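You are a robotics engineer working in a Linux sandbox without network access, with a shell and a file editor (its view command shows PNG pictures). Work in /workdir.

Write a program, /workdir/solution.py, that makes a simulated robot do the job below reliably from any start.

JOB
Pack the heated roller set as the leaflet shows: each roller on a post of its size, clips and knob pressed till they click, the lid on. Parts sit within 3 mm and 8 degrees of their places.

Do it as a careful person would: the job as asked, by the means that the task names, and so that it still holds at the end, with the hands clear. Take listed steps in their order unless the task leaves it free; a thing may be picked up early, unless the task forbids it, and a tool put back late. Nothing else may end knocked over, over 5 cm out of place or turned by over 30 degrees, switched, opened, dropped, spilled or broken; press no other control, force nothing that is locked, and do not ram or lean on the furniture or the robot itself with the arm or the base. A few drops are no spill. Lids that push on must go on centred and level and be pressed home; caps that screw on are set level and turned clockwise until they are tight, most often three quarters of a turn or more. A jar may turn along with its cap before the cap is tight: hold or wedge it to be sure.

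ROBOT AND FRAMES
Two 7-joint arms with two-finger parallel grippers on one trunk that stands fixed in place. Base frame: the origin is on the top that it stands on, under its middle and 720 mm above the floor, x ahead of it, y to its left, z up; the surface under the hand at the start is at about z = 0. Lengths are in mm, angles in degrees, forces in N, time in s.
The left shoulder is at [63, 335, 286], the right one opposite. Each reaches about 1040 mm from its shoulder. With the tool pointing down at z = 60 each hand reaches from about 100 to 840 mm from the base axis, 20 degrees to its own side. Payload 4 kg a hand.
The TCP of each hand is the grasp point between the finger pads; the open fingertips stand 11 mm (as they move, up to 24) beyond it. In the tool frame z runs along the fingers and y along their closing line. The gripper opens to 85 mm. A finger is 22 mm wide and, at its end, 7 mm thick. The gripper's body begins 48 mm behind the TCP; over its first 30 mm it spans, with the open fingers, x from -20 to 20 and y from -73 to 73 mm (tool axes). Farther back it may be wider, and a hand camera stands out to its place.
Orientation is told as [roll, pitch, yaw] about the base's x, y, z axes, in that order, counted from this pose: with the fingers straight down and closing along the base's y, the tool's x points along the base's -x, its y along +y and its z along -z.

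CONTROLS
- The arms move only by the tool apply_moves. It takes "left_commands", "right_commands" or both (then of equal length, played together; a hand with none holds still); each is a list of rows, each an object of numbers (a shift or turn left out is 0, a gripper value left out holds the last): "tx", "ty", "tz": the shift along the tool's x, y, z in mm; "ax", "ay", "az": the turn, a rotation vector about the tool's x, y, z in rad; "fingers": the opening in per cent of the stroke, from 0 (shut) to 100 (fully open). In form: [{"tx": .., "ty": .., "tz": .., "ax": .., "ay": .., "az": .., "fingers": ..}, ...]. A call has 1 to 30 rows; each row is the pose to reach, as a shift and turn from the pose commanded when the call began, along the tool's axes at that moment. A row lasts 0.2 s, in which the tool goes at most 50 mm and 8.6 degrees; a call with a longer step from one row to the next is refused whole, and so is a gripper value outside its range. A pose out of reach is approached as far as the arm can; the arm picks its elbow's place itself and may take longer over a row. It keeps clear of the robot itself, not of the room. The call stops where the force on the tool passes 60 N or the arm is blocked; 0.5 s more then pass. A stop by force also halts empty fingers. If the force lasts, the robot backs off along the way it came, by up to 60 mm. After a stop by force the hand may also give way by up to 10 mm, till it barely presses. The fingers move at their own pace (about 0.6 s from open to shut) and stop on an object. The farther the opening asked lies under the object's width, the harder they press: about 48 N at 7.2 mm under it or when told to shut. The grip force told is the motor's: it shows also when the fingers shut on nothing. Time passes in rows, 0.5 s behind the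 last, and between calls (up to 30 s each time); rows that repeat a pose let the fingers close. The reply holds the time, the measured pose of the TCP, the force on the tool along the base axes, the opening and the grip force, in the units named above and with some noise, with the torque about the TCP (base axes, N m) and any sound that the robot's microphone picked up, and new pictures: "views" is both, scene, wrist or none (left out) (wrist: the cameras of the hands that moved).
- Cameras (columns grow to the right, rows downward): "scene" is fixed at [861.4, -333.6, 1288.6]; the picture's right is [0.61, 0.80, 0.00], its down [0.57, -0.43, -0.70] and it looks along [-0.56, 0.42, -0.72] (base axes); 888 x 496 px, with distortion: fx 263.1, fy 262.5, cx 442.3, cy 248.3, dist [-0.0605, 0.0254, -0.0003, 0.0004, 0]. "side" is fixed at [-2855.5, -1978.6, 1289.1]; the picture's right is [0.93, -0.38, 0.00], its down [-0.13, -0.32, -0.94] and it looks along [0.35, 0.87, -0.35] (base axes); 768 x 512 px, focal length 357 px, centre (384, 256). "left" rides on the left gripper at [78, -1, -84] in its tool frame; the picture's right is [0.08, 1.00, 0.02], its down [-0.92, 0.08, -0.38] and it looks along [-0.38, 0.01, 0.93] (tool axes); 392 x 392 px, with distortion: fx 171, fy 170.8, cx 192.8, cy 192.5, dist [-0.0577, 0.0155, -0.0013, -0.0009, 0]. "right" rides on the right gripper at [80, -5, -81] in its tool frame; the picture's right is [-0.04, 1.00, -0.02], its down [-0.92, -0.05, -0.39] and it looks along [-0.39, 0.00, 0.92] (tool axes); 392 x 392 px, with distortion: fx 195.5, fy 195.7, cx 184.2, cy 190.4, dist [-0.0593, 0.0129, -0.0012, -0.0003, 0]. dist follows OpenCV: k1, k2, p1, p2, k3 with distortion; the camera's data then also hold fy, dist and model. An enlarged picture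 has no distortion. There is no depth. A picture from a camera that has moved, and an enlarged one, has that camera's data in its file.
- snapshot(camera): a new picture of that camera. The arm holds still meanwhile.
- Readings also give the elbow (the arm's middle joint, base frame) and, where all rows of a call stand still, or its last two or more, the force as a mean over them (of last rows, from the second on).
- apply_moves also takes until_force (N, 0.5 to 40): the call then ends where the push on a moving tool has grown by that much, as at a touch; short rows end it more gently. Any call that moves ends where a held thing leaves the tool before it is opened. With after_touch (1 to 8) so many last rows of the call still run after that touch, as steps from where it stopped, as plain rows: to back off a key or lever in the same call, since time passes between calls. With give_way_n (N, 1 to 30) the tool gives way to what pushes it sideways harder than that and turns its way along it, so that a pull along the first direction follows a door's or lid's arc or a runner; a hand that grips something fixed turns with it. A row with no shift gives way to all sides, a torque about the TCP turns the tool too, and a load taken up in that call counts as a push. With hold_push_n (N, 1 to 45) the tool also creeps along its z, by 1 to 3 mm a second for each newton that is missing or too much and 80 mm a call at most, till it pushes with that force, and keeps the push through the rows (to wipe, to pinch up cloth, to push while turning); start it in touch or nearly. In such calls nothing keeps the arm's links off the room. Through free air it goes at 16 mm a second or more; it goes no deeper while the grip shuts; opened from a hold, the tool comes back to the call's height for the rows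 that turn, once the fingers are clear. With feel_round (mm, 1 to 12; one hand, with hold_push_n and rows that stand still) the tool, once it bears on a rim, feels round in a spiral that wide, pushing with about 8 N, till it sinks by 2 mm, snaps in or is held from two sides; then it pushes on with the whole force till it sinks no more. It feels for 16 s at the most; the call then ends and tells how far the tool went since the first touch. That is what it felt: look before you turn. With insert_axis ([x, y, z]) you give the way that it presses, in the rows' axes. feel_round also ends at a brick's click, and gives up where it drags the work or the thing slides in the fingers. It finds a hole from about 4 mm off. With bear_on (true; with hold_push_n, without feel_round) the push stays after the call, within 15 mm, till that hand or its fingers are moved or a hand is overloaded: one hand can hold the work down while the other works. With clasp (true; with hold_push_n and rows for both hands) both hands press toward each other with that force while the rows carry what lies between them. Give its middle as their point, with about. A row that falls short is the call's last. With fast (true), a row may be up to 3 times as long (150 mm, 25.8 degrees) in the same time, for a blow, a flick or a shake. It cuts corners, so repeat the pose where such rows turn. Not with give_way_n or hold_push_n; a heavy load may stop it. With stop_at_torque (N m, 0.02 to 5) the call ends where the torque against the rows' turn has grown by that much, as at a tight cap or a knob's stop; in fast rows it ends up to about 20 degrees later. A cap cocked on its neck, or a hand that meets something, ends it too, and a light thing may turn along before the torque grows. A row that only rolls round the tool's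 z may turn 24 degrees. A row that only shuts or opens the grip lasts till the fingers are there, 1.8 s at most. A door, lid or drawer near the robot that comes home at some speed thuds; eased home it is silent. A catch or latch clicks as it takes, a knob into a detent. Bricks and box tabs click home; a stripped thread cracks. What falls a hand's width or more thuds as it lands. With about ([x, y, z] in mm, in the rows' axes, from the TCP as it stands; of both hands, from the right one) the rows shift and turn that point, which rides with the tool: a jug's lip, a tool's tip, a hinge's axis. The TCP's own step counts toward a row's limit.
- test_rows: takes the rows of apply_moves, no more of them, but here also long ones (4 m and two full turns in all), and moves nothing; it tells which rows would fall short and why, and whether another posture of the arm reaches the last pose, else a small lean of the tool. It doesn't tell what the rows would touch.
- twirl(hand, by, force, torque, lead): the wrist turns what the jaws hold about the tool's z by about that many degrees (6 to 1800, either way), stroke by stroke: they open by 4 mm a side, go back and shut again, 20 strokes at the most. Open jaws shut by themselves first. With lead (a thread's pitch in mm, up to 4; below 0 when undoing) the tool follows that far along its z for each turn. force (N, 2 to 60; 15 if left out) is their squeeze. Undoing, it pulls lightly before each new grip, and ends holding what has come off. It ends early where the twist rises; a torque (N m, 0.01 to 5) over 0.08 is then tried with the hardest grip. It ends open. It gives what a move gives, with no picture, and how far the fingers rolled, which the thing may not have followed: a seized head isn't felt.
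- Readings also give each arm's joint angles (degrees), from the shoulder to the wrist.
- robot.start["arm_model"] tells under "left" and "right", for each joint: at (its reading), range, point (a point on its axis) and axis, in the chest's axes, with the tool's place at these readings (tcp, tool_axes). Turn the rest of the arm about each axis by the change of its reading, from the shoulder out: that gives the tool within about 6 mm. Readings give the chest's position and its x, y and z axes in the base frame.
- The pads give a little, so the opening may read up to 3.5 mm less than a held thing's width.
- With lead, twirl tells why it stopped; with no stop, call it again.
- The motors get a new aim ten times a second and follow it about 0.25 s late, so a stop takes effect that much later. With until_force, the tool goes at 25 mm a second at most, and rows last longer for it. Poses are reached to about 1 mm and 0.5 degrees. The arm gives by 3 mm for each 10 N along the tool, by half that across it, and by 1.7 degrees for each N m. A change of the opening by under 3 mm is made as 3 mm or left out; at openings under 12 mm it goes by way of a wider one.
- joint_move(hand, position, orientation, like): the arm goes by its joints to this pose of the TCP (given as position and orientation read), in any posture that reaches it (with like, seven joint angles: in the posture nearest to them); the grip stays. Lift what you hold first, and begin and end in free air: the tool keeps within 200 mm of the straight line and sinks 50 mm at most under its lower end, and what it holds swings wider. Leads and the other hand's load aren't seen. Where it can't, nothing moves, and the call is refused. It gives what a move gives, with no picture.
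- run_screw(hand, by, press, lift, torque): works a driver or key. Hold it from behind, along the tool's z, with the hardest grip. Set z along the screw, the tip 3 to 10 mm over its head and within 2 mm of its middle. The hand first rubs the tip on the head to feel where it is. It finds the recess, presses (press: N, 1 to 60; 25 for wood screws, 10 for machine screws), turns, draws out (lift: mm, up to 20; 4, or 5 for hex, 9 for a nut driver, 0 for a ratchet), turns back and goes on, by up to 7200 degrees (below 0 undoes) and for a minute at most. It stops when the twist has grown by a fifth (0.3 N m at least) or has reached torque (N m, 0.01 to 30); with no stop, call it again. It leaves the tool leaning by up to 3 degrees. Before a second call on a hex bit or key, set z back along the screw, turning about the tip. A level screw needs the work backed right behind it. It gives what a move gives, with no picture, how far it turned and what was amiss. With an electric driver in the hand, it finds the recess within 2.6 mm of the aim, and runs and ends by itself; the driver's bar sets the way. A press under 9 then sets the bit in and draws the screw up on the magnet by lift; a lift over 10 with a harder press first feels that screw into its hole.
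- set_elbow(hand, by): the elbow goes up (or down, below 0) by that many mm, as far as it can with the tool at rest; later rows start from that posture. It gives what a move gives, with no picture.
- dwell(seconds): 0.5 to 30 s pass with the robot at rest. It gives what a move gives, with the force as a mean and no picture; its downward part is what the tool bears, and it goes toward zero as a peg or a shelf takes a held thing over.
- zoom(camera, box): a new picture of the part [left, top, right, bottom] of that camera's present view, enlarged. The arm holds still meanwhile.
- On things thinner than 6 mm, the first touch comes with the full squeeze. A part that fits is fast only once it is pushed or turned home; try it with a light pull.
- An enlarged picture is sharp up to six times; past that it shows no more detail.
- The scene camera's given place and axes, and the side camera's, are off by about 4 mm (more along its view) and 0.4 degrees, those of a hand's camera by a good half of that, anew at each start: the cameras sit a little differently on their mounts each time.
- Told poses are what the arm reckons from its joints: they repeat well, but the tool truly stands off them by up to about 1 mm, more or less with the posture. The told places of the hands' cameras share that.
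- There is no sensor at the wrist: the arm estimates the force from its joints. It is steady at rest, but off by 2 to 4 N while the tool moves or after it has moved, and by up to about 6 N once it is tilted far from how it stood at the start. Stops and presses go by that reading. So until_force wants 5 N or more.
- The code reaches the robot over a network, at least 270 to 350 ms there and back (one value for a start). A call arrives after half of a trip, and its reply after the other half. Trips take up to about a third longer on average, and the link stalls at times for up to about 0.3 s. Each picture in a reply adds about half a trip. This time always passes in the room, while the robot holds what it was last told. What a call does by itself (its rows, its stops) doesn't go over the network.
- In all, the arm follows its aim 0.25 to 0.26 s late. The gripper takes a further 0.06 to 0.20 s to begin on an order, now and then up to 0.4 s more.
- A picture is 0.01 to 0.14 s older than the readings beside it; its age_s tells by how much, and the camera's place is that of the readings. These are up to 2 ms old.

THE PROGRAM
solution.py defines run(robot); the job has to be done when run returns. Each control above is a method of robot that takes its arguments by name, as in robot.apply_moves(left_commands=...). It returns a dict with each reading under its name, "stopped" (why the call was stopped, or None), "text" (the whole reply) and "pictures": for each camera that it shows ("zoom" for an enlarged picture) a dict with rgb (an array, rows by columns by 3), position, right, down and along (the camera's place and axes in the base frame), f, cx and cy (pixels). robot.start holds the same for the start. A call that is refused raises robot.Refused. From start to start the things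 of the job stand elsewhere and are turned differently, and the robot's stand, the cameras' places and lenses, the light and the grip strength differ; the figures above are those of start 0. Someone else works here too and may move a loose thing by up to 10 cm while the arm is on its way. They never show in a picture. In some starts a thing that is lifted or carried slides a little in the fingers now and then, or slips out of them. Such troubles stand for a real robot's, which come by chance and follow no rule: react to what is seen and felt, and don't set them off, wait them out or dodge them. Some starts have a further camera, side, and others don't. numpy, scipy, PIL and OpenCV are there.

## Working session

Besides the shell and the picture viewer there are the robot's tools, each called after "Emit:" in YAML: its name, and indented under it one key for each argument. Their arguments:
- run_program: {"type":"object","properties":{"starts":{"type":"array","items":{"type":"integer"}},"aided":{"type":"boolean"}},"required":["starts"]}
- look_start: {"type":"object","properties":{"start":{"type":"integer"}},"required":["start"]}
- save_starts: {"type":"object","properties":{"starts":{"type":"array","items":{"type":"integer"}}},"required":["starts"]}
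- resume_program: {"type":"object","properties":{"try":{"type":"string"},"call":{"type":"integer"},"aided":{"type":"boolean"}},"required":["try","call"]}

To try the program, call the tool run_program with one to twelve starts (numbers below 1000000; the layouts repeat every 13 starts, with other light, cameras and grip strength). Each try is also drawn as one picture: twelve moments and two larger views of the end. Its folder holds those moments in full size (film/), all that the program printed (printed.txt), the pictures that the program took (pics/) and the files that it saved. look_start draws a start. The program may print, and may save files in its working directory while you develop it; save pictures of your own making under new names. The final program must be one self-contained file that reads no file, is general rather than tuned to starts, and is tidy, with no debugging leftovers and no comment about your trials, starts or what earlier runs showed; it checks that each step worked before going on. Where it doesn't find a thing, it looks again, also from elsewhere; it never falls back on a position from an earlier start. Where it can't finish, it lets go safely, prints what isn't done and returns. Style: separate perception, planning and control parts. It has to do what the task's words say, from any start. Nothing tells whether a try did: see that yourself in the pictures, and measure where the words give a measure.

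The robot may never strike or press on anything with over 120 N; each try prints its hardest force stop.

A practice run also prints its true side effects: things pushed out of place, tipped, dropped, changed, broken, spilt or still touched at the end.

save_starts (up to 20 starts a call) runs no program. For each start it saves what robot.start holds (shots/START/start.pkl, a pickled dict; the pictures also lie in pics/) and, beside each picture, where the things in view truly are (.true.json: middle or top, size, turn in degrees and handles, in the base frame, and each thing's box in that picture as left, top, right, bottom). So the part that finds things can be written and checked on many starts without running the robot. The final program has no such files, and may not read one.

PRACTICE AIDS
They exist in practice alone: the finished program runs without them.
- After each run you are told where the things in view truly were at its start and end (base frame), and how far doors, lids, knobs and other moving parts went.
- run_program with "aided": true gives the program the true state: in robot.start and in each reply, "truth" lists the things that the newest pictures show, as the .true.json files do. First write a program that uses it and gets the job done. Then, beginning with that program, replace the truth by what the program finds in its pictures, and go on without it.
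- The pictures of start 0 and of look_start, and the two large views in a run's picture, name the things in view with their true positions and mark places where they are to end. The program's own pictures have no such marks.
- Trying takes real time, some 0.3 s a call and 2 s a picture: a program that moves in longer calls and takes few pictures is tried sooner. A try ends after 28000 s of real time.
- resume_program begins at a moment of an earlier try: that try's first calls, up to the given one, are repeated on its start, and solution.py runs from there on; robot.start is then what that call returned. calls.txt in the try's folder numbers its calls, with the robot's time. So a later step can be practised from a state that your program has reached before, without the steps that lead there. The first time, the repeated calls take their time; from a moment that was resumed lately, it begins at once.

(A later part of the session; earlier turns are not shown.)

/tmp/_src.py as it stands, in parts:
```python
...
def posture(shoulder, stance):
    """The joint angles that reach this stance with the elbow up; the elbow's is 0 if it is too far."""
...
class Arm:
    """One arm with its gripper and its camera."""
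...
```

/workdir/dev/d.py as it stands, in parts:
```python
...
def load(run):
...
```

```bash
cd /workdir/dev; cat src/3_parts.py src/4_plan.py
```

```text
# ---- the parts ----

SURVEY_RADIUS = 280     # how far from under the camera parts are looked for


def contour_probes(view, kind, pose):
    """Points within a part's silhouette, with weights that add up to 1, and just outside it, to -0.5."""
    n = 40
    points, ways = outline(view, [pose(p) for p in kind.pieces], n)
    outward = max(1.5, 1.3 * view.mm_per_pixel(pose.t)) * unit(np.cross(ways, points - view.camera.t))
    if kind.bore and pose.tilt < 45:
        inner = pose(lathe([((kind.bore + kind.half[0]) / 2, kind.top)], n))
    else:
        inner = 0.55 * points + 0.45 * pose.t
    rings = {0.65: points - outward, 0.35: inner, -0.5: points + 1.3 * outward}
    return np.vstack(list(rings.values())), np.concatenate([np.full(len(r), w / len(r)) for w, r in rings.items()])


def colour_share(view, part):
    """How much of what is in view of the part has its colour."""
    points, weights = contour_probes(view, part.kind, part.pose)
    points = points[(weights > 0) & ~view.lookup(view.hand_cover(), points, True).astype(bool)]
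    image = view.likeness(part.kind.colour, view.mm_per_pixel(part.pose.t))
    return float(view.lookup(image, points).sum() / max(len(points), 20))


def fit_part(views, part, leeway, slack, others=(), axes=np.eye(3)):
    """Draws a part that is placed to within slack onto its edges. Gives it with the share that agree."""
    hidden = {view: view.hand_cover() | view.cover(others, 1) for view in views}
    widest = max(2.0, slack / views[-1].mm_per_pixel(part.pose.t))
    pose, quality = fit_pose(views, lambda view, at: unhidden(view, part_edges(view, part.kind, at), hidden[view]),
                             part.pose, leeway, np.geomspace(widest, max(1.5, widest / 6), 4), axes)
    return Part(part.kind, pose), quality


def match_blob(view, image, pixels, kinds, level, scale):
    """The part, resting on that level, that best explains these pixels, if any does; with its merit."""
    hull = cv2.convexHull(pixels.astype(np.int32))[:, 0]
    best = (0.0, None)
    for kind, rest in sorted(((k, r) for k in kinds for r in k.rests), key=lambda way: way[1] is not UPRIGHT):
        if rest is not UPRIGHT and best[0] > 2.6:
            break
        rim = view.on_level(hull, level + scale * kind.rest_height(rest))
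        middle, reach = (rim.max(0) + rim.min(0)) / 2, np.minimum(np.ptp(rim, axis=0) / 2, 90)
        turns = bool(kind.jaws) or rest is not UPRIGHT
        poses = [Pose(middle, turn(Z, a) @ rest, scale) for a in range(0, 180, 15 if turns else 180)]
        pose, score = best_match(view, image, lambda at: contour_probes(view, kind, at), poses,
                                 lattice(steps(reach[0], 3), steps(reach[1], 3)))
        if score < 0.5:
            continue
        part, quality = fit_part([view], Part(kind, pose), (3, 3, 2, 0, 0, 8 * turns), 3.5)
        merit = score + 2 * quality + 0.25 * part.upright
        if kind.bore and part.upright:
            merit += agreement(view, circle_edge(part.pose(kind.top * Z), scale * kind.bore), 1.5) - 0.4
        if quality > 0.45 and (kind.bore or score + quality > 1.3) and merit > best[0]:
            best = (merit, part)
    return best


def find_parts(view, colour, level, scale, hidden):
    """The parts of this colour that rest on that level, outside the hidden pixels; the surest first."""
    kinds = [kind for kind in LEAFLET_ORDER if kind.colour == colour]
    coarseness = view.mm_per_pixel(view.on_level(view.size / 2, level)[0])
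    image = view.likeness(colour, coarseness) * ~hidden
    least, found = 130 / coarseness ** 2, []
    waiting = [pixels for pixels in blobs(image > 0.5, least) if len(pixels) < (25 if CLIP in kinds else 150) * least]
    for pixels in islice(waiting, 16):
        merit, part = match_blob(view, image, pixels, kinds, level, scale)
        if part:
            found.append((merit, part))
            image = image * ~view.cover(part.pieces, 1)
            remains = np.zeros(image.shape, bool)
            remains[pixels[:, 1], pixels[:, 0]] = True
            waiting += blobs(remains & (image > 0.5), 2 * least)
    return [part for _, part in sorted(found, key=lambda entry: -entry[0])]


def outside_work_area(view, layout):
    """The pixels that show the hand, the robot's stand, the leaflet or what lies beyond the mat."""
    pixels = lattice(np.arange(2, view.size[1], 4), np.arange(2, view.size[0], 4))[:, 1::-1]
    ground = view.on_level(pixels, table_level(layout))
    x, y, _ = layout.inverse(ground).T
    outside = (ground[:, 0] < STAND_REACH) | (x > np.where(y > LEAFLET_Y[0], LEAFLET_X, 260)) | (abs(y + 100) > 600)
    outside |= np.linalg.norm((ground - view.camera.t)[:, :2], axis=1) > 1.25 * SURVEY_RADIUS
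    outside = outside.reshape(view.size[1] // 4, -1).astype(np.uint8)
    return (cv2.resize(outside, tuple(view.size), interpolation=cv2.INTER_NEAREST) > 0) | view.hand_cover()


def base_cover(view, base):
    body = lattice(BODY_X, BODY_Y, (-BODY_HEIGHT, 0))
    rail = lattice((RAIL_X - 7, RAIL_X + 7), RAIL_Y, (0, BLOCK_HEIGHT))
    return view.cover([base(body), base(rail)] + post_pieces(base), 2)


def edge_search(view, kind, poses, shifts, blur):
    """For each pose, the shift that lays most of the part's edges on the picture's; the best first."""
    smooth = cv2.GaussianBlur(view.rgb, (0, 0), blur)
    slopes = np.stack(np.gradient(smooth, axis=(1, 0)), -1) * blur
    slopes = np.take_along_axis(slopes, np.linalg.norm(slopes, axis=3).argmax(2)[..., None, None], 2)[:, :, 0]
    hidden = view.hand_cover()
    slopes *= ~hidden[..., None] / (np.linalg.norm(slopes, axis=2, keepdims=True) + 4)
    found = []
    for pose in poses:
        points, ways = part_edges(view, kind, pose)
        along = unit(view.project(points + 0.1 * ways) - view.project(points))
        at = np.clip(np.rint(view.project(points + shifts[:, None])), 0, view.size - 1).astype(int)
        met = slopes[at[..., 1], at[..., 0]]
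        scores = (abs(met[..., 0] * along[:, 1] - met[..., 1] * along[:, 0]) - abs((met * along).sum(2))).mean(1)
        found.append((scores.max(), pose.shifted(shifts[scores.argmax()])))
    return [pose for _, pose in sorted(found, key=lambda entry: -entry[0])]


def find_held(view, part):
    """The part in the fingers, which may have slid or turned along the pads, and how well it fits."""
    axes = view.tool.R

    def fit(pose):
        return fit_part([view], Part(part.kind, pose), (1, 0.3, 1, 0.2, 1, 0.3), 1.0, axes=axes)

    def merit(found):
        change = part.pose.inverse @ found[0].pose
        return found[1] - min(0.15, 0.02 * (np.linalg.norm(change.t) + np.linalg.norm(change.rotation)))
    best = fit(part.pose)
    for reach, step in ((4, 0.6), (15, 1.3)):
        if best[1] > 0.78:
            break
        poses = [replace(part.pose, R=turn(axes[:, 1], a) @ part.pose.R) for a in steps(2 * reach, 2.5 * step)]
        shifts = lattice(steps(reach, step), (0,), steps(reach, step) + reach / 3) @ axes.T
        guesses = edge_search(view, part.kind, poses, shifts, max(1.0, 0.4 * step / view.mm_per_pixel(part.pose.t)))
        best = max([best] + [fit(guess) for guess in guesses[:3]], key=merit)
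    return best


def is_seated(view, kind, seat):
    """Whether the picture shows a part of this kind in that seat."""
    part, quality = fit_part([view], Part(kind, seat), (0.5, 0.5, 3, 0, 0, 0), 2.5)
    note('seated?', kind.name, part.pose.t - seat.t, quality, colour_share(view, part))
    return quality > 0.5 and colour_share(view, part) > 0.5 and np.linalg.norm(part.pose.t - seat.t) < 2.5


class Table:
    """What is known of the things on the table. It changes only by what pictures show."""

    def __init__(self, base):
        self.base = self.layout = base      # the layout stays where the base was first seen
        self.loose = []
        self.filled = {kind: set() for kind in LEAFLET_ORDER}
        self.phantoms = []                  # what a closer look did not bear out

    def seat(self, kind, index):
        return self.base @ SEATS[kind][index]

    def free_seats(self, kind):
        return [i for i in range(len(SEATS[kind])) if i not in self.filled[kind]]

    @property
    def packed(self):
        return [Part(kind, self.seat(kind, i)) for kind, indices in self.filled.items() for i in indices]

    @property
    def load(self):
        """The convex bodies of all that is packed."""
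        return [piece for part in self.packed for piece in part.pieces]

    def track_base(self, view, slack, others=()):
        """Draws the base onto the picture. Tells whether it was found within slack of its place."""
        pose, quality = fit_base(view, self.base, self.load + list(others), slack)
        note('base', pose.t - self.base.t, wrap(pose.yaw - self.base.yaw), quality)
        if quality > 0.5:
            self.base = pose
        return quality > 0.5

    def regain_base(self, view):
        """Finds the base again after it was moved. Tells whether that worked."""
        pose = find_base(view, self.base.t[2], self.base.s, [self.base.inverse(p) for p in self.load])
        if pose:
            self.base = replace(pose, t=view.on_level(view.project(pose.t), self.base.t[2])[0])
        return pose is not None

    def parts_in(self, view, colours):
        hidden = outside_work_area(view, self.layout) | base_cover(view, self.base) | view.cover(self.load, 2)
        parts, level = [], table_level(self.layout)
        for colour in colours:
            hidden |= view.cover([piece for part in parts for piece in part.pieces], 2)
            if colour == CLIP.colour:       # lit patches between the rollers' shadows would pass for clips
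                shadows = [part.pose.t + lathe([(75, -30)], 16) for part in parts if part.kind.bore]
                parts += find_parts(view, colour, level, self.base.s, hidden | view.cover(shadows))
            else:
                parts += find_parts(view, colour, level, self.base.s, hidden)
        return parts

    def survey(self, view):
        """Renews the list of loose parts for the area under the camera."""
        def in_sight(part):
            return apart(part.pose, view.camera) < SURVEY_RADIUS and view.shows(view.project(part.pose.t), 8)
        seen = self.parts_in(view, dict.fromkeys(kind.colour for kind in LEAFLET_ORDER))
        parts = [part for part in seen if in_sight(part)] + [part for part in self.loose if not in_sight(part)]
        lids = [part for part in parts + self.loose if part.kind is LID]      # glare may hide it for a while
        self.loose = [part for part in parts if part.kind is not LID] + lids[:1]

    def candidates(self, kind):
        return [part for part in self.loose if part.kind is kind and not any(
            other.kind is kind and np.linalg.norm(other.pose.t - part.pose.t) < 8 for other in self.phantoms)]

    def confirm(self, view, part):
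        """The part as a closer picture shows it, or None if it is not there."""
        seen = min(self.parts_in(view, [part.kind.colour]), key=lambda p: apart(p.pose, part.pose), default=None)
        self.loose.remove(part)
        if seen is None or seen.kind is not part.kind or apart(seen.pose, part.pose) > 12:
            self.phantoms.append(part)
            return None
        self.loose.append(seen)
        return seen


# ======================================================================================
# Planning
# ======================================================================================

UPPER_ARM, FOREARM, WRIST_TO_TCP = 420.8, 314.4, 309.5
OPEN_BY, RELEASE_BY = 8.0, 5.0      # how much wider than the part the fingers stand to take it and to let go
AMPLE, LEAST_ROOM = 6.0, 0.5        # clearances: more is of no use, less is not tried
LEANS = (0, 8, -8, 16, -16, 24, -24, 32, -32)


@dataclass(frozen=True, eq=False)
class Stance:
    """A tool pose with a level closing line: where the camera side heads, and how far the wrist leans that way."""
    t: np.ndarray
    head: float = 0.0
    lean: float = 0.0

    @property
    def pose(self):
        return Pose(self.t, turn(Z, self.head) @ turn(Y, self.lean) @ turn(X, 180))

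    def shifted(self, by):
        return replace(self, t=self.t + by)

    def at_height(self, z):
        return self.shifted((z - self.t[2]) * Z)

    def toward(self, other, share, shoulder):
        """That share of the way to the other stance, on an arc round the shoulder."""
        ends = [(np.hypot(*(s.t - shoulder)[:2]), heading(s.t - shoulder), s.t[2], s.head, s.lean) for s in (self, other)]
        radius, bearing, z, head, lean = np.array([1 - share, share]) @ ends
        return Stance(shoulder + radius * turn(Z, bearing) @ X, head, lean).at_height(z)


def bringing(point, place, head, lean=0.0):
    """The stance that brings a point of the tool frame to this place."""
    stance = Stance(np.zeros(3), head, lean)
    return stance.shifted(place - stance.pose(point))


# ---- reach ----

def posture(shoulder, stance):
    """The joint angles that reach this stance with the elbow up; the elbow's is 0 if it is too far."""
    R, side = stance.pose.R, np.sign(shoulder[1])
    to_wrist = stance.t - WRIST_TO_TCP * R[:, 2] - shoulder
    bend = np.arccos(np.clip((to_wrist @ to_wrist - UPPER_ARM ** 2 - FOREARM ** 2) / (2 * UPPER_ARM * FOREARM), -1, 1))
    lift = angle_between(to_wrist, Z) - heading((UPPER_ARM + FOREARM * np.cos(bend), FOREARM * np.sin(bend)))
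    forearm = turn(Z, heading(to_wrist)) @ turn(Y, lift + np.degrees(bend))
    wrist = forearm.T @ R @ turn(Z, 180)
    return np.array([-side * heading(to_wrist), lift, 0, np.degrees(bend), side * heading(wrist[:, 2]),
                     angle_between(wrist[:, 2], Z), side * heading((-wrist[2, 0], wrist[2, 1]))])


def in_reach(shoulder, stance):
    """Whether the arm takes this stance with room left in every joint."""
    if abs(stance.head - heading(stance.t - shoulder)) > 155:
        return False
    joints = abs(posture(shoulder, stance))
    return 25 < joints[3] < 142 and joints[4] < 100 and 12 < joints[5] < 112 and joints[6] < 160


# ---- room ----

@dataclass(frozen=True, eq=False)
class Block:
    """Something to keep clear of: an upright prism with rounded corners. Its frame is at the middle of its top."""
    pose: Pose
    half: tuple
    radius: float = 0.0

    def distance(self, points):
        local = self.pose.inverse(points)
        q = abs(local[..., :2]) - self.half + self.radius
        aside = np.linalg.norm(np.maximum(q, 0), axis=-1) + np.minimum(q.max(-1), 0) - self.radius
        above = local[..., 2]
        return np.hypot(np.maximum(aside, 0), np.maximum(above, 0)) + np.minimum(np.maximum(aside, above), 0)


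def box_block(frame, xs, ys, top, radius=0.0):
    middle = frame((np.mean(xs), np.mean(ys), top))
    return Block(Pose(middle, turn(Z, frame.yaw)), (frame.s * np.ptp(xs) / 2, frame.s * np.ptp(ys) / 2), radius)


def part_blocks(part):
    (a, b), corners = part.kind.half, part.corners
    if part.pose.tilt < 3 and not part.kind.jaws:
        return [box_block(part.pose, (-a, a), (-b, b), part.kind.top, a)]
    middle, size, yaw = cv2.minAreaRect(corners[:, :2].astype(np.float32))
    block = Block(Pose(np.r_[middle, corners[:, 2].max()], turn(Z, yaw)), (size[0] / 2, size[1] / 2))
    return [block, box_block(part.pose, (-a, a), (-b, b), LID_ROOF)] if part.kind is LID else [block]


def ridge_block(layout, knob):
    """The low ridge that the clips come on. It runs along the mat and ends just short of the knob."""
    return box_block(Pose(np.r_[knob.t[:2], table_level(layout)], layout.R), (-11, 11), (21, 45), 20)


def base_blocks(base):
    posts = [Block(Pose(base(seat.t * (1, 1, 0) + POST_HEIGHT * Z)), (kind.bore,) * 2, kind.bore)
             for kind in POST_ROWS for seat in SEATS[kind]]
    a, b = np.add(PLATE_HALF, RIM_WIDTH)
    return posts + [box_block(base, BODY_X, BODY_Y, 0), box_block(base, (-a, a), (-b, b), RIM_HEIGHT),
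                    box_block(base, (RAIL_X - 7, RAIL_X + 7), RAIL_Y, BLOCK_HEIGHT)]


def room_blocks(layout):
    """The table, the robot's stand, and the leaflet as a flight of steps."""
    leaflet = [box_block(layout, (LEAFLET_X + LEAFLET_SLOPE * z, 400), LEAFLET_Y, z + 20 - BODY_HEIGHT)
               for z in range(0, LEAFLET_HEIGHT, 20)]
    return leaflet + [box_block(layout, (-2000, 2000), (-2000, 2000), -BODY_HEIGHT),
                      box_block(Pose(), (-200, STAND_REACH - 15), (-390, 390), 400)]


@lru_cache(maxsize=None)
def hand_points(gap):
    """Points on the hand at this opening, dense on the fingers."""
    points = []
    for box in hand_boxes(gap):
        spacing = 5.5 if max(box[2]) > -30 else 14.0
        grid = lattice(*(np.linspace(*span, int(np.ptp(span) / spacing) + 2) for span in box))
        points.append(grid[((grid == grid.min(0)) | (grid == grid.max(0)))[:, :2].any(1) | (grid[:, 2] == max(box[2]))])
    return np.vstack(points)


def room_round(points, blocks, ample=AMPLE):
    """The points' least distance from the blocks, up to ample."""
    room = ample
    for block in blocks:
        low = points[points[:, 2] < block.pose.t[2] + ample]
        if len(low):
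            room = min(room, block.distance(low).min())
    return room


def blocks_near(blocks, place, reach=170):
    return [block for block in blocks if block.distance(place * (1, 1, 0)) < reach]


def best_stance(shoulder, stances, gap, blocks):
    """Of these stances the one in reach with most room and least contortion, and its merit."""
    best = (-np.inf, None)
    for stance in stances:
        if in_reach(shoulder, stance) and in_reach(shoulder, stance.shifted(90 * Z)):
            points = stance.pose(hand_points(round(gap)))
            floor = points[:, 2].min()
            under = room_round(points, [b for b in blocks if b.pose.t[2] < floor], 2.0)
            beside = room_round(points, [b for b in blocks if b.pose.t[2] >= floor])
            merit = beside + under - 0.06 * abs(stance.lean) - 0.012 * abs(stance.head)
            if min(under, beside) >= LEAST_ROOM and merit > best[0]:
                best = (merit, stance)
    return best


# ---- grasps ----

@dataclass(frozen=True, eq=False)
class Grasp:
    stance: Stance
    width: float
    merit: float


def both_ways(head):
    return [wrap(head, 180) + turned for turned in (0, -180, 180)]


def jaw_heads(part):
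    """For each way in which the fingers can shut on the part, the hand's headings for it."""
    R = part.pose.R
    if part.kind.jaws:
        return [both_ways(heading(R @ axis) + 90) for axis in part.kind.jaws if abs(R[2] @ axis) < 0.4]
    return [steps(200, 10) if part.upright else both_ways(heading(R[:, 2]))]


def grasp_width(part, head, depth):
    corners = part.corners
    return np.ptp(corners[corners[:, 2] > corners[:, 2].max() - depth] @ turn(Z, head) @ Y)


def grasp_stance(part, head, lean, depth):
    """The stance that shuts the fingers over the top depth mm of the part."""
    pinch = np.r_[part.pose.t[:2], part.corners[:, 2].max() - depth / 2]
    return bringing((fingertip(grasp_width(part, head, depth)) - depth / 2) * Z, pinch, head, lean)


def placing_stances(held, goal):
    """The stances that set a part, given in the tool frame, upright at the goal."""
    up = held.pose.R[:, 2]
    lean = heading((-up[2], -up[0]))
    askew = (Stance(np.zeros(3), 0, lean).pose @ held.pose).yaw
    heads = both_ways(goal.yaw - askew) if held.kind.jaws else steps(200, 10)
    return [bringing(held.pose.t, goal.t, head, lean) for head in heads]


def plan_grasp(shoulder, part, goal, blocks):
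    """The best grasp of an upright part with which it can also be set down at the goal, if there is one."""
    here, there, best = blocks_near(blocks, part.pose.t), blocks_near(blocks, goal.t), None
    for lean, (rank, depth), (way, heads) in product(LEANS, enumerate(part.kind.depths), enumerate(jaw_heads(part))):
        handicap = 2.0 * (rank + way)
        if best and best.merit > 2 * (AMPLE + 2 - 0.06 * abs(lean)) - handicap - 1.5:
            continue
        width = grasp_width(part, heads[0], depth)
        merit, stance = best_stance(shoulder, [grasp_stance(part, h, lean, depth) for h in heads], width + OPEN_BY, here)
        if stance:
            held = Part(part.kind, stance.pose.inverse @ part.pose)
            merit += best_stance(shoulder, placing_stances(held, goal), width + RELEASE_BY, there)[0] - handicap
            if merit > (best.merit if best else -np.inf):
                best = Grasp(stance, width, merit)
    return best


def free_spot(layout, part, blocks, shun=None):
    """The nearest place on the mat where the part can stand with room round it, and well off the shunned one."""
    standing = Pose(np.r_[part.pose.t[:2], table_level(layout) - part.pose.s * part.kind.foot], layout.R, part.pose.s)
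    a, b = part.kind.half
    footprint = lattice(np.linspace(-a, a, int(a / 5) + 2), np.linspace(-b, b, int(b / 5) + 2), (part.kind.foot + 2,))
    blocks = [block for block in blocks if block.pose.t[2] > table_level(layout) + 2]
    wanted = 20 if part.kind is LID else 60

    def merit(spot):
        points = spot(footprint)
        room = room_round(points, blocks, wanted)
        off = min(np.hypot(*(points - shun.t)[:, :2].T).min(), 90) if shun else 0
        return 3 * room + off - 0.15 * apart(spot, standing) - 1000 * (room < 8)
    places = layout(lattice(np.arange(-40, 121, 20), np.arange(-440, 301, 20)))
    return max((replace(standing, t=np.r_[place[:2], standing.t[2]]) for place in places), key=merit)
```

```bash
cd /workdir/dev; cat src/5_arm.py src/6_job.py wrap.py build.sh ed.py d.py calls.py
```

```text
# ======================================================================================
# Control
# ======================================================================================

class Setback(Exception):
    """A step did not work out; the job looks at the table again and goes on from what it sees."""


class Arm:
    """One arm with its gripper and its camera."""

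    def __init__(self, robot, name):
        self.robot, self.name, self.reply = robot, name, robot.start
        self.side = 1 if name == "left" else -1
        chest = np.array(robot.start["chest position"])
        self.shoulder = chest + robot.start["arm_model"][name]["point"][1]
        self.rest = Stance(np.array([330.0, self.side * 480, 300]))
        self.lens = robot.start["pictures"].get(name) or robot.snapshot(camera=name)["pictures"][name]
        self.mount = Mount(self.pose.inverse @ camera_pose(self.lens))
        self.aim = self.pose        # the pose last commanded, which rows count from
        self.clicked = False

    # ---- readings ----

    def reading(self, what):
        return np.array(self.reply[f"{self.name}_{what}"], float)

    @property
    def pose(self):
        turned = Rotation.from_euler("xyz", self.reading("orientation"), degrees=True).as_matrix()
        return Pose(self.reading("position"), turned @ TOOL_DOWN)

    @property
    def stance(self):
        pose = self.pose
        bearing = heading(pose.t - self.shoulder)
        head = bearing + wrap(pose.yaw + 180 - bearing)
        fingers = turn(Z, -head) @ pose.R[:, 2]
        return Stance(pose.t, head, heading((-fingers[2], -fingers[0])))

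    @property
    def gap(self):
        return float(self.reading("finger_gap"))

    @property
    def push(self):
        return self.reading("contact_force")[2]

    # ---- pictures ----

    def eye_at(self, place, head=0.0):
        """The stance that puts the camera at this place, leaning as little as the arm allows."""
        stances = [bringing(self.mount.told.t, place + out * X, head, lean)
                   for out in (0, 30, 60, 90, 120) for lean in (0, 8, 16)]
        return next((stance for stance in stances if in_reach(self.shoulder, stance)), stances[0])

    def snapshot(self):
        return View(self.robot.snapshot(camera=self.name)["pictures"][self.name], self.mount, self.gap)

    def zoom(self, points, margin):
        """An enlarged picture that holds these points with a margin (mm) round them."""
        camera = self.pose @ self.mount.told
        right, down, along = camera.R.T
        view = View({**self.lens, "position": camera.t, "right": right, "down": down, "along": along},
                    self.mount, self.gap)
        pixels, full = view.project(points), view.size.min()
        side = np.clip(np.ptp(pixels, axis=0).max() + 2 * margin / view.mm_per_pixel(points.mean(0)), full / 6, full)
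        corner = np.clip((pixels.min(0) + pixels.max(0) - side) / 2, 0, view.size - side)
        reply = self.robot.zoom(camera=self.name, box=[float(v) for v in np.r_[corner, corner + side]])
        return View(reply["pictures"]["zoom"], self.mount, self.gap)

    # ---- moves ----

    def send(self, poses, gap=None, **options):
        """Plays rows, each a pose relative to the aim. Gives why the call was stopped, if it was."""
        rows = [dict(zip(("tx", "ty", "tz", "ax", "ay", "az"), np.r_[step.t, np.radians(step.rotation)].tolist()))
                for step in poses]
        if gap is not None:
            rows = [{**row, "fingers": float(np.clip(100 * gap / STROKE, 0, 100))} for row in rows]
        self.reply = self.robot.apply_moves(**{f"{self.name}_commands": rows}, **options)
        self.clicked |= any(sound in str(self.reply.get("heard")) for sound in ("snap", "click"))
        aim = self.aim @ poses[-1]
        off = aim.inverse @ self.pose
        if self.reply["stopped"] or np.linalg.norm(off.t) > 2 or np.linalg.norm(off.rotation) > 1.5:
            self.aim = self.pose
        else:
            self.aim = aim.nudged(0.25 * np.r_[off.t, off.rotation], aim.R)
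        return self.reply["stopped"]

    def follow(self, path, gap=None, **options):
        """Runs through these stances, one a row. Gives why it was stopped, if it was."""
        for first in range(0, len(path), 30):
            stopped = self.send([self.aim.inverse @ stance.pose for stance in path[first:first + 30]], gap, **options)
            if stopped:
                return stopped
            if "out of reach" in self.reply["text"]:
                raise Setback(f"the {self.name} hand fell short of its aim")
        return None

    def path(self, legs):
        """The rows to each (goal, pace) in turn, at most pace mm long."""
        at, path = self.stance, []
        for goal, pace in legs:
            turning = np.hypot(goal.head - at.head, goal.lean - at.lean)
            rows = int(max(np.linalg.norm(goal.t - at.t) / pace, turning / 7.5)) + 1
            path += [at.toward(goal, (i + 1) / rows, self.shoulder) for i in range(rows)]
            at = goal
        return path

    def move(self, *waypoints, gap=None, pace=32.0):
        """Goes through free air by way of the waypoints."""
        stopped = self.follow(self.path([(goal, pace) for goal in waypoints]), gap)
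        if stopped or np.linalg.norm(self.pose.t - waypoints[-1].t) > 12:
            raise Setback(stopped or f"the {self.name} hand did not arrive")

    def feel_down(self, legs, force):
        """Goes along the (goal, pace) legs till the push grows by force. Gives how far above the end it stopped."""
        self.follow(self.path(legs), until_force=force)
        note('felt', self.pose.t - legs[-1][0].t, self.reading('contact_force'))
        return self.pose.t[2] - legs[-1][0].t[2]

    def press(self, force, rows, **options):
        """Pushes straight down with that force for so many rows. The push stays."""
        self.send([Pose()] * rows, hold_push_n=force, insert_axis=(-self.pose.R[2]).tolist(), **options)

    def ease_off(self, free):
        """Takes the push back to what the force read in free air."""
        for _ in range(6):
            push = self.push - free
            note('ease', push, self.pose.t)
            if push < 4:
                break
            self.send([Pose(share * 0.4 * push * self.pose.R[2]) for share in (0.5, 1)])
        self.aim = self.pose

    def grip(self, gap):
        self.send([Pose()], gap)

    def unfold(self):
        """Goes to its resting place by the joints, into the posture with the elbow up."""
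        angles = Rotation.from_matrix(self.rest.pose.R @ TOOL_DOWN).as_euler("xyz", degrees=True)
        self.reply = self.robot.joint_move(hand=self.name, position=self.rest.t.tolist(), orientation=angles.tolist(),
                                           like=posture(self.shoulder, self.rest).tolist())
        self.aim = self.rest.pose


CARRY_HEIGHT = 72.0         # over the plate: what hangs above this passes over everything
ENTRY_HEIGHT = {JUMBO: POST_HEIGHT, LARGE: POST_HEIGHT, SMALL: POST_HEIGHT,     # where a part meets its seat
                CLIP: BLOCK_HEIGHT - 4.5, KNOB: PIN_PROFILE[-1][1], LID: RIM_HEIGHT + 0.5}
LOOKOUTS = ((60, 190), (30, -330), (60, -60), (60, 380), (30, -500), (170, -300))      # in the base's frame
TOUCH, SQUEEZE = 8.0, 10.0  # the push that counts as a touch; how far under a part's width the fingers are sent
SPARE_TRIES = 6


class Packer:
    """Does the job: looks, plans and moves one part at a time, and checks each step."""

    def __init__(self, robot):
        self.robot = robot
        self.arms = [Arm(robot, "left"), Arm(robot, "right")]
        self.arm = self.arms[1]
        self.table = None
        self.felt = []          # what the fingers met that no picture showed

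    # ---- getting about ----

    def use(self, arm):
        """Lets this arm work; the other one goes out of its way."""
        if arm is not self.arm:
            self.travel(self.arm.rest)
            self.arm = arm

    def nearer_arm(self, place):
        return self.arms[int(place[1] < 60)]

    def travel(self, goal, gap=None, hanging=28.0):
        """Rises clear of the table, crosses over and comes down; hanging is how far things reach under the TCP."""
        here = self.arm.stance
        clear = self.table.base.t[2] + CARRY_HEIGHT + hanging if self.table else here.t[2]
        corners = [stance.at_height(clear) for stance in (here, goal) if stance.t[2] < clear - 1]
        self.arm.move(*corners, goal, gap=gap)

    def rise(self):
        self.arm.move(self.arm.stance.at_height(max(self.arm.pose.t[2], self.table.base.t[2] + CARRY_HEIGHT + 28)),
                      pace=15.0)

    def blocks(self, *without):
        table = self.table
        parts = [block for part in table.loose + table.packed if part not in without for block in part_blocks(part)]
        return parts + base_blocks(table.base) + room_blocks(table.layout) + self.felt

    # ---- looking ----

    def get_ready(self):
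        """Finds the base, and calibrates each hand's camera on it."""
        for arm in reversed(self.arms):
            arm.unfold()
        for arm in reversed(self.arms):
            self.use(arm)
            base = self.calibrate_camera(*self.search_base())
        self.table = Table(base)

    def search_base(self):
        for x, y in ((430, 120 + 80 * self.arm.side), (520, 100), (430, 250 * self.arm.side), (430, -100)):
            self.arm.move(self.arm.eye_at(np.array([x, y, 370.0])))
            view = self.arm.snapshot()
            base = find_base(view, BODY_HEIGHT)
            if base:
                return view, base
        raise Setback("the base is nowhere to be seen")

    def calibrate_camera(self, first_view, base):
        arm, views = self.arm, [first_view]
        for head, height in ((-90 * arm.side, 270), (0, 210), (80 * arm.side, 270)):
            arm.move(arm.eye_at(base((-20, 0, height)) + 50 * turn(Z, head) @ X, head))
            fingers = arm.pose(lattice((-PAD_HALF_WIDTH, PAD_HALF_WIDTH), (-50, 50), (-13, 11)))
            views.append(arm.zoom(np.vstack([base(lattice((-110, 70), (-112, 112))), fingers]), 6))
        arm.mount.fix, fitted, quality = calibrate(views, base, 0.02)
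        note('free scale', fitted.s, fitted.t)
        if abs(fitted.s - 1) < 0.012:
            arm.mount.fix, fitted, quality = calibrate(views, base, 0.0)
        note('cal', arm.name, fitted.t, fitted.yaw, quality, mount=arm)
        if quality < 0.5:
            raise Setback(f"the {arm.name} camera's pictures of the base do not agree")
        return fitted

    def survey_from(self, place):
        self.use(self.nearer_arm(place))
        self.travel(self.arm.eye_at(place), STROKE)
        view = self.arm.snapshot()
        self.table.survey(view)
        if not self.felt:
            self.felt += [ridge_block(self.table.layout, knob.pose) for knob in self.table.candidates(KNOB) if knob.pose.t[1] < 0]
        note('survey', ' '.join(p.kind.name[:2] + ('' if p.upright else '_') for p in self.table.loose))

    def search(self, kind):
        """The loose parts of this kind; looks first where they were last seen, then from elsewhere."""
        places = [self.table.layout((x, y, 290)) for x, y in LOOKOUTS]
        known = self.table.candidates(kind)
        if known:
            places[:2] = sorted(places[:2], key=lambda place: np.linalg.norm(place - known[0].pose.t))
        elif self.table.packed:
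            places[:2] = places[1::-1]
        for place in places:
            self.survey_from(place)
            if self.table.candidates(kind):
                return self.table.candidates(kind)
        self.table.phantoms.clear()
        raise Setback(f"no loose {kind.name} is to be seen")

    def look_closer(self, part):
        """Looks straight down on the part. Gives it as seen from there, and the picture."""
        self.travel(self.arm.eye_at(np.r_[part.pose.t[:2] + (10, 0), self.table.base.t[2] + 190]))
        view = self.arm.zoom(part.corners, 30)
        seen = self.table.confirm(view, part)
        if seen is None:
            raise Setback(f"the {part.kind.name} is not where it seemed to be")
        return seen, view

    def check_seat(self, kind, index):
        seat = self.table.seat(kind, index)
        if not is_seated(self.arm.zoom(Part(kind, seat).corners, 20), kind, seat):
            raise Setback(f"the {kind.name} does not sit in its place")
        self.table.filled[kind].add(index)

    # ---- taking ----

    def easiest(self, parts, goal, *ignored):
        """The part that is easiest to bring to the goal and the grasp for it, or None twice."""
        plans = [(part, plan_grasp(self.arm.shoulder, part, goal, self.blocks(part, *ignored)))
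                 for part in parts if part.upright]
        return max((plan for plan in plans if plan[1]), key=lambda plan: plan[1].merit, default=(None, None))

    def take(self, part, goal):
        """Grasps the part so that it can be set down at the goal. Gives it in the tool frame, and its width."""
        arm = self.arm
        part, first_view = self.look_closer(part)
        _, grasp = self.easiest([part], goal)
        if grasp is None:
            raise Setback(f"there is no room to grasp the {part.kind.name}")
        stance = grasp.stance
        self.travel(stance.shifted((part.kind.depths[0] + 14) * Z), min(STROKE, grasp.width + 35))
        views = [first_view, arm.zoom(part.corners, 12)]
        seen, quality = fit_part(views, part, (3, 3, 4, 0, 0, 4 * bool(part.kind.jaws)), 3.0)
        note('take', part.kind.name, seen.pose.t, seen.pose.t - part.pose.t, seen.pose.yaw, quality, 'grasp', stance.head, stance.lean, grasp.merit, truth=seen)
        if quality < 0.45:
            raise Setback(f"the {part.kind.name} has moved")
        stance = replace(stance.shifted(seen.pose.t - part.pose.t), head=stance.head + wrap(seen.pose.yaw - part.pose.yaw))
        arm.move(stance.shifted((part.kind.depths[0] + 7) * Z), gap=grasp.width + OPEN_BY, pace=3.0)
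        if arm.feel_down([(stance, 4.0)], TOUCH) > 2.5:
            raise Setback(f"the fingers met something beside the {part.kind.name}")
        arm.grip(grasp.width - SQUEEZE)
        note('gripped', arm.gap - grasp.width, arm.reading('grasp_force'), arm.reading('contact_force'))
        self.table.loose.remove(part)
        held = arm.pose.inverse @ seen.pose
        self.check_grip(grasp.width)
        return Part(part.kind, replace(held, t=held.t * (1, 0, 1))), grasp.width

    def check_grip(self, width):
        if not -5 < self.arm.gap - width < 3:
            raise Setback("the fingers do not hold the part")

    # ---- setting down ----

    def aim(self, held, goal, head=None):
        """The stance that sets the held part at the goal; with head, the one nearest to that heading."""
        stances = placing_stances(held, goal)
        if head is not None:
            return min(stances, key=lambda stance: abs(stance.head - head))
        _, stance = best_stance(self.arm.shoulder, stances, self.arm.gap + RELEASE_BY, blocks_near(self.blocks(), goal.t))
        if stance is None:
            raise Setback(f"the {held.kind.name} cannot be set down as it is held")
        return stance

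    def look_at_held(self, held):
        """Measures how the part sits in the fingers now."""
        part = Part(held.kind, self.arm.pose @ held.pose)
        view = self.arm.zoom(part.corners, 14)
        seen, quality = find_held(view, part)
        note('held', (seen.pose.t - part.pose.t) @ view.tool.R, Rotation.from_matrix(seen.pose.R @ part.pose.R.T).as_rotvec(degrees=True) @ view.tool.R, quality, truth=seen)
        if quality < 0.4:
            raise Setback(f"the {held.kind.name} is not to be seen in the fingers")
        return Part(held.kind, view.tool.inverse @ seen.pose)

    def carry(self, held, width, goal):
        """Lifts the held part and carries it to high over the goal. Gives it as it sits in the fingers there."""
        arm, stance = self.arm, self.aim(held, goal)
        high = self.table.base.t[2] + CARRY_HEIGHT + stance.t[2] - goal(held.kind.foot * Z)[2]
        lifted = arm.stance.at_height(high)
        arm.move(arm.stance.shifted(8 * Z), lifted, lifted, stance.at_height(high), pace=25.0)
        self.check_grip(width)
        return self.look_at_held(held)

    def bring(self, held, width, index):
        """Brings the held part to just over its seat. Gives the stance that seats it."""
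        arm, table, kind = self.arm, self.table, held.kind
        held = self.carry(held, width, table.seat(kind, index))
        around = table.seat(kind, index)(kind.foot * Z) + lattice((-70, 70), (-70, 70), (20,))
        if not table.track_base(arm.zoom(around, 0), 1.5, [arm.pose(p) for p in held.pieces]):
            note('BASE NOT TRACKED')
        stance = self.aim(held, table.seat(kind, index), arm.stance.head)
        arm.move(stance.shifted((ENTRY_HEIGHT[kind] + 6) * Z), pace=15.0)
        self.check_grip(width)
        held = self.look_at_held(held)
        note('place', stance.head, stance.lean, table.seat(kind, index).t, kind is LID and arm.snapshot() and '')
        return self.aim(held, table.seat(kind, index), stance.head)

    def insert(self, kind, stance):
        """Lowers the held part into its seat, and presses it home if it snaps."""
        arm, entry, free = self.arm, ENTRY_HEIGHT[kind], self.arm.push
        arm.clicked = False
        heights = ((entry + 3, 1.5), (max(entry - 5, 3), 2.0), (3, 5.0), (-1, 1.5))
        short = arm.feel_down([(stance.shifted(z * Z), pace) for z, pace in heights], 10.0)
        if kind.snaps:
            for force in (25, 35, 45):
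                arm.press(force, 6)
                note('pressed', force, arm.clicked, arm.pose.t - stance.t, arm.reading('contact_force'))
                if arm.clicked:
                    break
        elif short > 3:
            arm.press(12, 5, feel_round=4)
            note('felt round', arm.pose.t - stance.t, arm.reading('contact_force'))
        arm.ease_off(free)

    def set_aside(self, part, shun):
        """Stands a part on a free spot of the mat."""
        spot = free_spot(self.table.layout, part, self.blocks(part), shun)
        note('aside', part.kind.name, part.pose.t, spot.t)
        held, width = self.take(part, spot)
        stance = self.aim(self.carry(held, width, spot), spot, self.arm.stance.head)
        note('', part.kind is LID and self.arm.snapshot() and '')
        self.arm.move(stance.shifted(12 * Z), pace=20.0)
        free = self.arm.push
        self.arm.feel_down([(stance.shifted(-1 * Z), 2.0)], TOUCH)
        self.arm.ease_off(free)
        self.let_go(width)
        self.table.loose.append(Part(part.kind, spot))

    def let_go(self, width):
        self.arm.grip(width + RELEASE_BY)
        self.rise()

    def clear_the_way(self, parts, goal):
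        """Sets aside the loose part that keeps the hand from these."""
        for part in parts:
            for other in sorted(self.table.loose, key=lambda other: apart(other.pose, part.pose))[1:6]:
                if self.easiest([part], goal, other)[0]:
                    return self.set_aside(other, part.pose)
        raise Setback(f"no {parts[0].kind.name} can be grasped")

    def pack_one(self, kind, index):
        seat, parts = self.table.seat(kind, index), self.search(kind)
        part, _ = self.easiest(parts, seat)
        if part is None:
            return self.clear_the_way(parts, seat)
        held, width = self.take(part, seat)
        self.insert(kind, self.bring(held, width, index))
        self.let_go(width)
        self.check_seat(kind, index)

    def pack(self):
        self.get_ready()
        for kind in LEAFLET_ORDER:
            for _ in range(len(SEATS[kind]) + 2):
                if not self.table.free_seats(kind):
                    break
                index = self.table.free_seats(kind)[0]
                note('=====', kind.name, index, self.arm.reply['clock'])
                try:
                    self.pack_one(kind, index)
                except Setback as trouble:
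                    print("SETBACK", trouble)
                    self.arm.grip(self.arm.gap + 8)
                    self.rise()


def run(robot):
    packer = Packer(robot)
    packer.pack()
    packer.travel(packer.arm.rest)


# ---- development wrapper ----
import pickle as _pk, traceback as _tb, time as _time
np.set_printoptions(precision=2, suppress=True, linewidth=200)
_LOG = []
def note(*a, mount=None, truth=None):
    a = list(a)
    if mount: _LOG[0][1][mount.name] = (mount.mount.fix.t, mount.mount.fix.R)
    if truth is not None and _LOG[-1][2].get('truth'):
        T = [t for t in _LOG[-1][2]['truth'] if 'centre' in t]
        d = [truth.pose.t - t['centre'] - 34.5 * Z * ('lid' in t['name']) for t in T]
        j = int(np.argmin(np.linalg.norm(d, axis=1)))
        if np.linalg.norm(d[j]) < 25: a += ['| vs truth', d[j], T[j].get('yaw'), T[j].get('tilt')]
    print('#%d' % (len(_LOG) - 1), *[round(float(x), 3) if isinstance(x, (float, np.floating)) else x for x in a])
class _Proxy:
    def __init__(s, r): s.r = r; s.start = r.start; s.Refused = r.Refused; _LOG.append(('start', {}, _pack(r.start)))
    def __getattr__(s, n):
        def f(**kw):
            try: a = getattr(s.r, n)(**kw)
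            except s.r.Refused as e:
                _LOG.append((n, kw, {'refused': str(e)})); print('REFUSED', n, e); raise
            _LOG.append((n, kw, _pack(a)))
            ex = [l for l in a['text'].split('\n') if not l.startswith(('left_', 'right_', 'chest', 'clock', 'left joints', 'right joints', 'taken')) and 'times; it has' not in l]
            if ex: print('   #%d %.0fs' % (len(_LOG) - 1, a.get('clock', 0)), ' | '.join(ex)[:420])
            return a
        return f
def _pack(a):
    a = dict(a)
    a['pictures'] = {k: {**p, 'rgb': cv2.imencode('.png', p['rgb'])[1]} for k, p in a.get('pictures', {}).items() if k not in ('scene', 'side')}
    return a
_run = run
def run(robot):
    try: _run(_Proxy(robot))
    except Exception: print(_tb.format_exc())
    _pk.dump(_LOG, open('log.pkl', 'wb'))
#!/bin/bash
cd /workdir
if [ "$1" = final ]; then cat dev/src/*.py | grep -v '^ *note(' > solution.py; else cat dev/src/*.py $1 dev/wrap.py > solution.py; fi
python -m pyflakes solution.py 2>/dev/null; python -c "import solution"; wc -l solution.py
import glob
def ed(n,*pairs):
    p=glob.glob('/workdir/dev/src/%d_*.py'%n)[0];s=open(p).read()
    for a,b in zip(pairs[::2],pairs[1::2]):
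        if isinstance(a,tuple):
            i=s.index(a[0]);j=s.index(a[1],i+1) if a[1] else len(s);s=s[:i]+b+s[j:]
        else:
            assert s.count(a)==1,(s.count(a),a);s=s.replace(a,b)
    open(p,'w').write(s)
import pickle,glob,sys,os,time,json
src=''.join(open(f).read() for f in sorted(glob.glob('/workdir/dev/src/*.py')))
open('/tmp/_src.py','w').write(src)
exec(compile(src,'/tmp/_src.py','exec'))
note=lambda *a,**k:print(*[round(float(x),3) if isinstance(x,(float,np.floating)) else x for x in a])
np.set_printoptions(precision=2, suppress=True, linewidth=200)
def toolpose(r,n):
    return Pose(np.array(r[n+'_position'],float),Rotation.from_euler('xyz',r[n+'_orientation'],degrees=True).as_matrix()@TOOL_DOWN)
def load(run):
    L=pickle.load(open(glob.glob('/workdir/runs/%s/log.pkl'%run)[0],'rb'))
    st=L[0][2];M={n:Mount(toolpose(st,n).inverse@camera_pose(st['pictures'][n])) for n in('left','right')}
    V={};last=st
    for n,(t,R) in L[0][1].items(): M[n].fix=Pose(t,R)
    for i,(n,kw,r) in enumerate(L):
        if n=='mount': M[kw['name']].fix=Pose(kw['t'],kw['R']);continue
        if 'left_finger_gap' in r: last=r
        if n in('snapshot','zoom') and 'pictures' in r:
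            p=dict(list(r['pictures'].values())[0]);p['rgb']=cv2.imdecode(p['rgb'],1)
            v=View(p,M[kw['camera']],last[kw['camera']+'_finger_gap']);v.name=kw['camera'];v.kind=n;v.last=last;v.box=kw.get('box');V[i]=v
    return L,V,M
def draw(v,edges=(),k=2,reach=None,texts=()):
    im=cv2.resize(v.rgb.astype(np.uint8)[...,::-1],None,fx=k,fy=k,interpolation=cv2.INTER_CUBIC)
    cols=[(0,0,255),(0,255,0),(255,0,0),(0,255,255)]
    for j,e in enumerate(edges):
        for p in v.project(e[0]):
            cv2.circle(im,tuple(np.rint(((np.clip(p,-999,999)+.5)*k-.5)*8).astype(int).tolist()),6,cols[j%4],-1,cv2.LINE_AA,3)
    im=im[::-1,::-1].copy()
    for j,t in enumerate(texts): cv2.putText(im,t,(3,12+13*j),0,0.42,(0,0,0),3);cv2.putText(im,t,(3,12+13*j),0,0.42,(0,255,255),1)
    return im
def sheet(ims,cols,out='/tmp/m.png',scale=1):
    H=max(i.shape[0] for i in ims);W=max(i.shape[1] for i in ims)
    M=np.zeros(((len(ims)+cols-1)//cols*H,cols*W,3),np.uint8)
    for k,i in enumerate(ims): M[k//cols*H:k//cols*H+i.shape[0],k%cols*W:k%cols*W+i.shape[1]]=i
    cv2.imwrite(out,M if scale==1 else cv2.resize(M,None,fx=scale,fy=scale,interpolation=cv2.INTER_AREA))
rv=lambda R:Rotation.from_matrix(R).as_rotvec(degrees=True)
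import pickle,glob,sys
L=pickle.load(open(glob.glob('/workdir/runs/%s/log.pkl'%sys.argv[1])[0],'rb'))
for rng in sys.argv[2:]:
  a,b=map(int,rng.split('-'))
  for i in range(a,min(b+1,len(L))):
    n,kw,r=L[i];h='left' if 'left_commands' in kw else 'right'
    print(i,n[:5],{k[:10]:(v if 'comm' not in k else (len(v),{a:round(b,2) for a,b in v[-1].items() if abs(b)>.005})) for k,v in kw.items() if k not in('insert_axis','box')},*[r.get(h+'_'+k,'') for k in('position','orientation','contact_force','finger_gap')],r.get('clock',''),r.get('heard',''),r.get('stopped') or '')
```

```bash
cd /workdir; ls runs; cut -c1-260 runs/011_start11/printed.txt | sed -n 1,260p | grep -n -i -B3 -A3 "fell short" | head -70
```

```text
002_start1
003_start0
004_start0
005_start0
006_start0
007_start11
007_start12
007_start2
009_start11
010_start11
011_start11
011_start2
011_start5
115-#191 felt [ 0.18  0.12 -0.16] [-0.6  0.3 -0.2]
116-#192 gripped -0.278 36.4 [-0.7  0.8 -0.2]
117-   #193 352s left hand out of reach, approached as far as the arm can: row 20 (row 20: joint 1 at its end (1 is at the shoulder); short by 11.0 mm and 0.0 degrees)
118:SETBACK the left hand fell short of its aim
119-#195 ===== small roller 0 354.3
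120-#197 survey sm sm sm
121-#201 take small roller [360.73 366.15  39.96] [-0.01 -0.01 -0.11] 0.0 0.755 grasp 0.0 0 16.0 | vs truth [-0.27  0.15 -0.04] 107.0 0
122-#203 felt [-0.53 -0.45  0.05] [-1.2  0.  -0.5]
123-#204 gripped -1.378 41.9 [-1.3  0.1 -0.6]
124-   #205 374s left hand out of reach, approached as far as the arm can: row 21 (row 21: joint 1 at its end (1 is at the shoulder); short by 11.0 mm and 0.0 degrees)
125:SETBACK the left hand fell short of its aim
126-#207 ===== small roller 0 377.1
127-#209 survey sm sm
128-#213 take small roller [426.03 362.51  39.48] [-0.02 -0.03 -0.32] -0.0 0.8 grasp 0.0 0 16.0 | vs truth [ 0.03  0.51 -0.52] -101.0 0
129-#215 felt [-0.63  0.19  0.13] [-0.3  0.3 -0.2]
130-#216 gripped -0.578 37.5 [-0.3  0.2  0.1]
131-   #217 397s left hand out of reach, approached as far as the arm can: row 22 (row 22: joint 1 at its end (1 is at the shoulder); short by 12.0 mm and 0.0 degrees)
132:SETBACK the left hand fell short of its aim
133-#219 ===== small roller 0 399.7
134-#221 survey sm
135-#225 take small roller [229.25 359.92  39.79] [-0.   -0.    0.04] 0.0 0.745 grasp 0.0 16 14.08 | vs truth [ 0.25 -0.08 -0.21] 81.0 0
--
140-#233 held [-0.6  -0.87  0.1 ] [ 0.02 -0.04 -0.01] 0.824 | vs truth [-0.21  0.09  0.12] 78.0 1
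141-#233 place 0.0 16.41 [250.82  49.21  76.08] False
142-   #234 427s left hand out of reach, approached as far as the arm can: row 14 (row 14: joint 1 at its end (1 is at the shoulder); short by 5.0 mm and 0.0 degrees)
143:SETBACK the left hand fell short of its aim
144-#236 ===== small roller 0 429.1
145-#239 survey kn cl cl cl cl cl_ li
146-#242 survey kn cl cl cl cl cl_ li
```

View /workdir/start0/pics/000_scene.png

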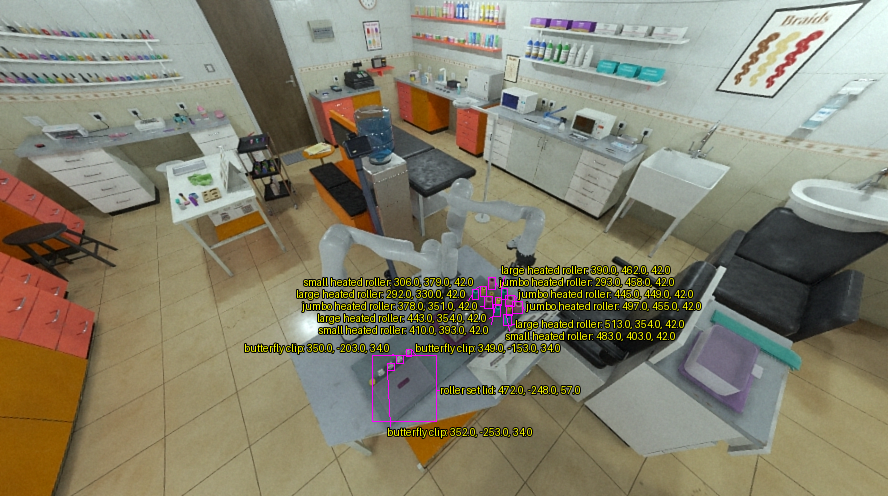

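```bash
cd /workdir/dev; cat > /tmp/a.py <<'E'
exec(open('d.py').read())
L,V,M=load('011_start11')
am=L[0][2]['arm_model']
for n in am:
    print(n); 
    for k,v in am[n].items(): print('  ',k,np.array(v).round(1).tolist())
sh=np.array(L[0][2]['chest position'])+am['left']['point'][1]
print(sh)
class A: pass
for i,(n,kw,r) in enumerate(L):
    if 'left_commands' in kw and (i%8==0 or 186<i<196 or 226<i<236):
        a=Arm.__new__(Arm);a.name='left';a.reply=r;a.shoulder=sh
        print(i,r['left_position'],r['left_orientation'],r['left_joint angles'],posture(sh,a.stance).round(0),r['left_elbow'])
E
python /tmp/a.py
```

```text
left
   at [-1.0, 17.2, 35.4, 83.2, -9.9, 82.8, -143.6]
   range [[-175.0, 175.0], [-126.0, 126.0], [-175.0, 175.0], [2.0, 145.0], [-175.0, 175.0], [-117.0, 117.0], [-175.0, 175.0]]
   point [[60.0, 330.0, -128.3], [59.9, 335.4, 0.0], [121.8, 342.8, 201.1], [187.4, 338.7, 401.0], [357.5, 456.3, 373.9], [442.2, 518.6, 360.7], [442.4, 518.4, 193.2]]
   axis [[0.0, 0.0, -1.0], [-0.0, 1.0, 0.0], [0.3, 0.0, 1.0], [-0.6, 0.8, 0.2], [0.8, 0.6, -0.1], [-0.6, 0.8, -0.0], [0.0, 0.0, -1.0]]Traceback (most recent call last):
  File "/tmp/a.py", line 6, in <module>
    for k,v in am[n].items(): print('  ',k,np.array(v).round(1).tolist())
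                                           ~~~~~~~~~~~~~~~~~^^^
numpy._core._exceptions._UFuncOutputCastingError: Cannot cast ufunc 'multiply' output from dtype('float64') to dtype('bool') with casting rule 'same_kind'
```

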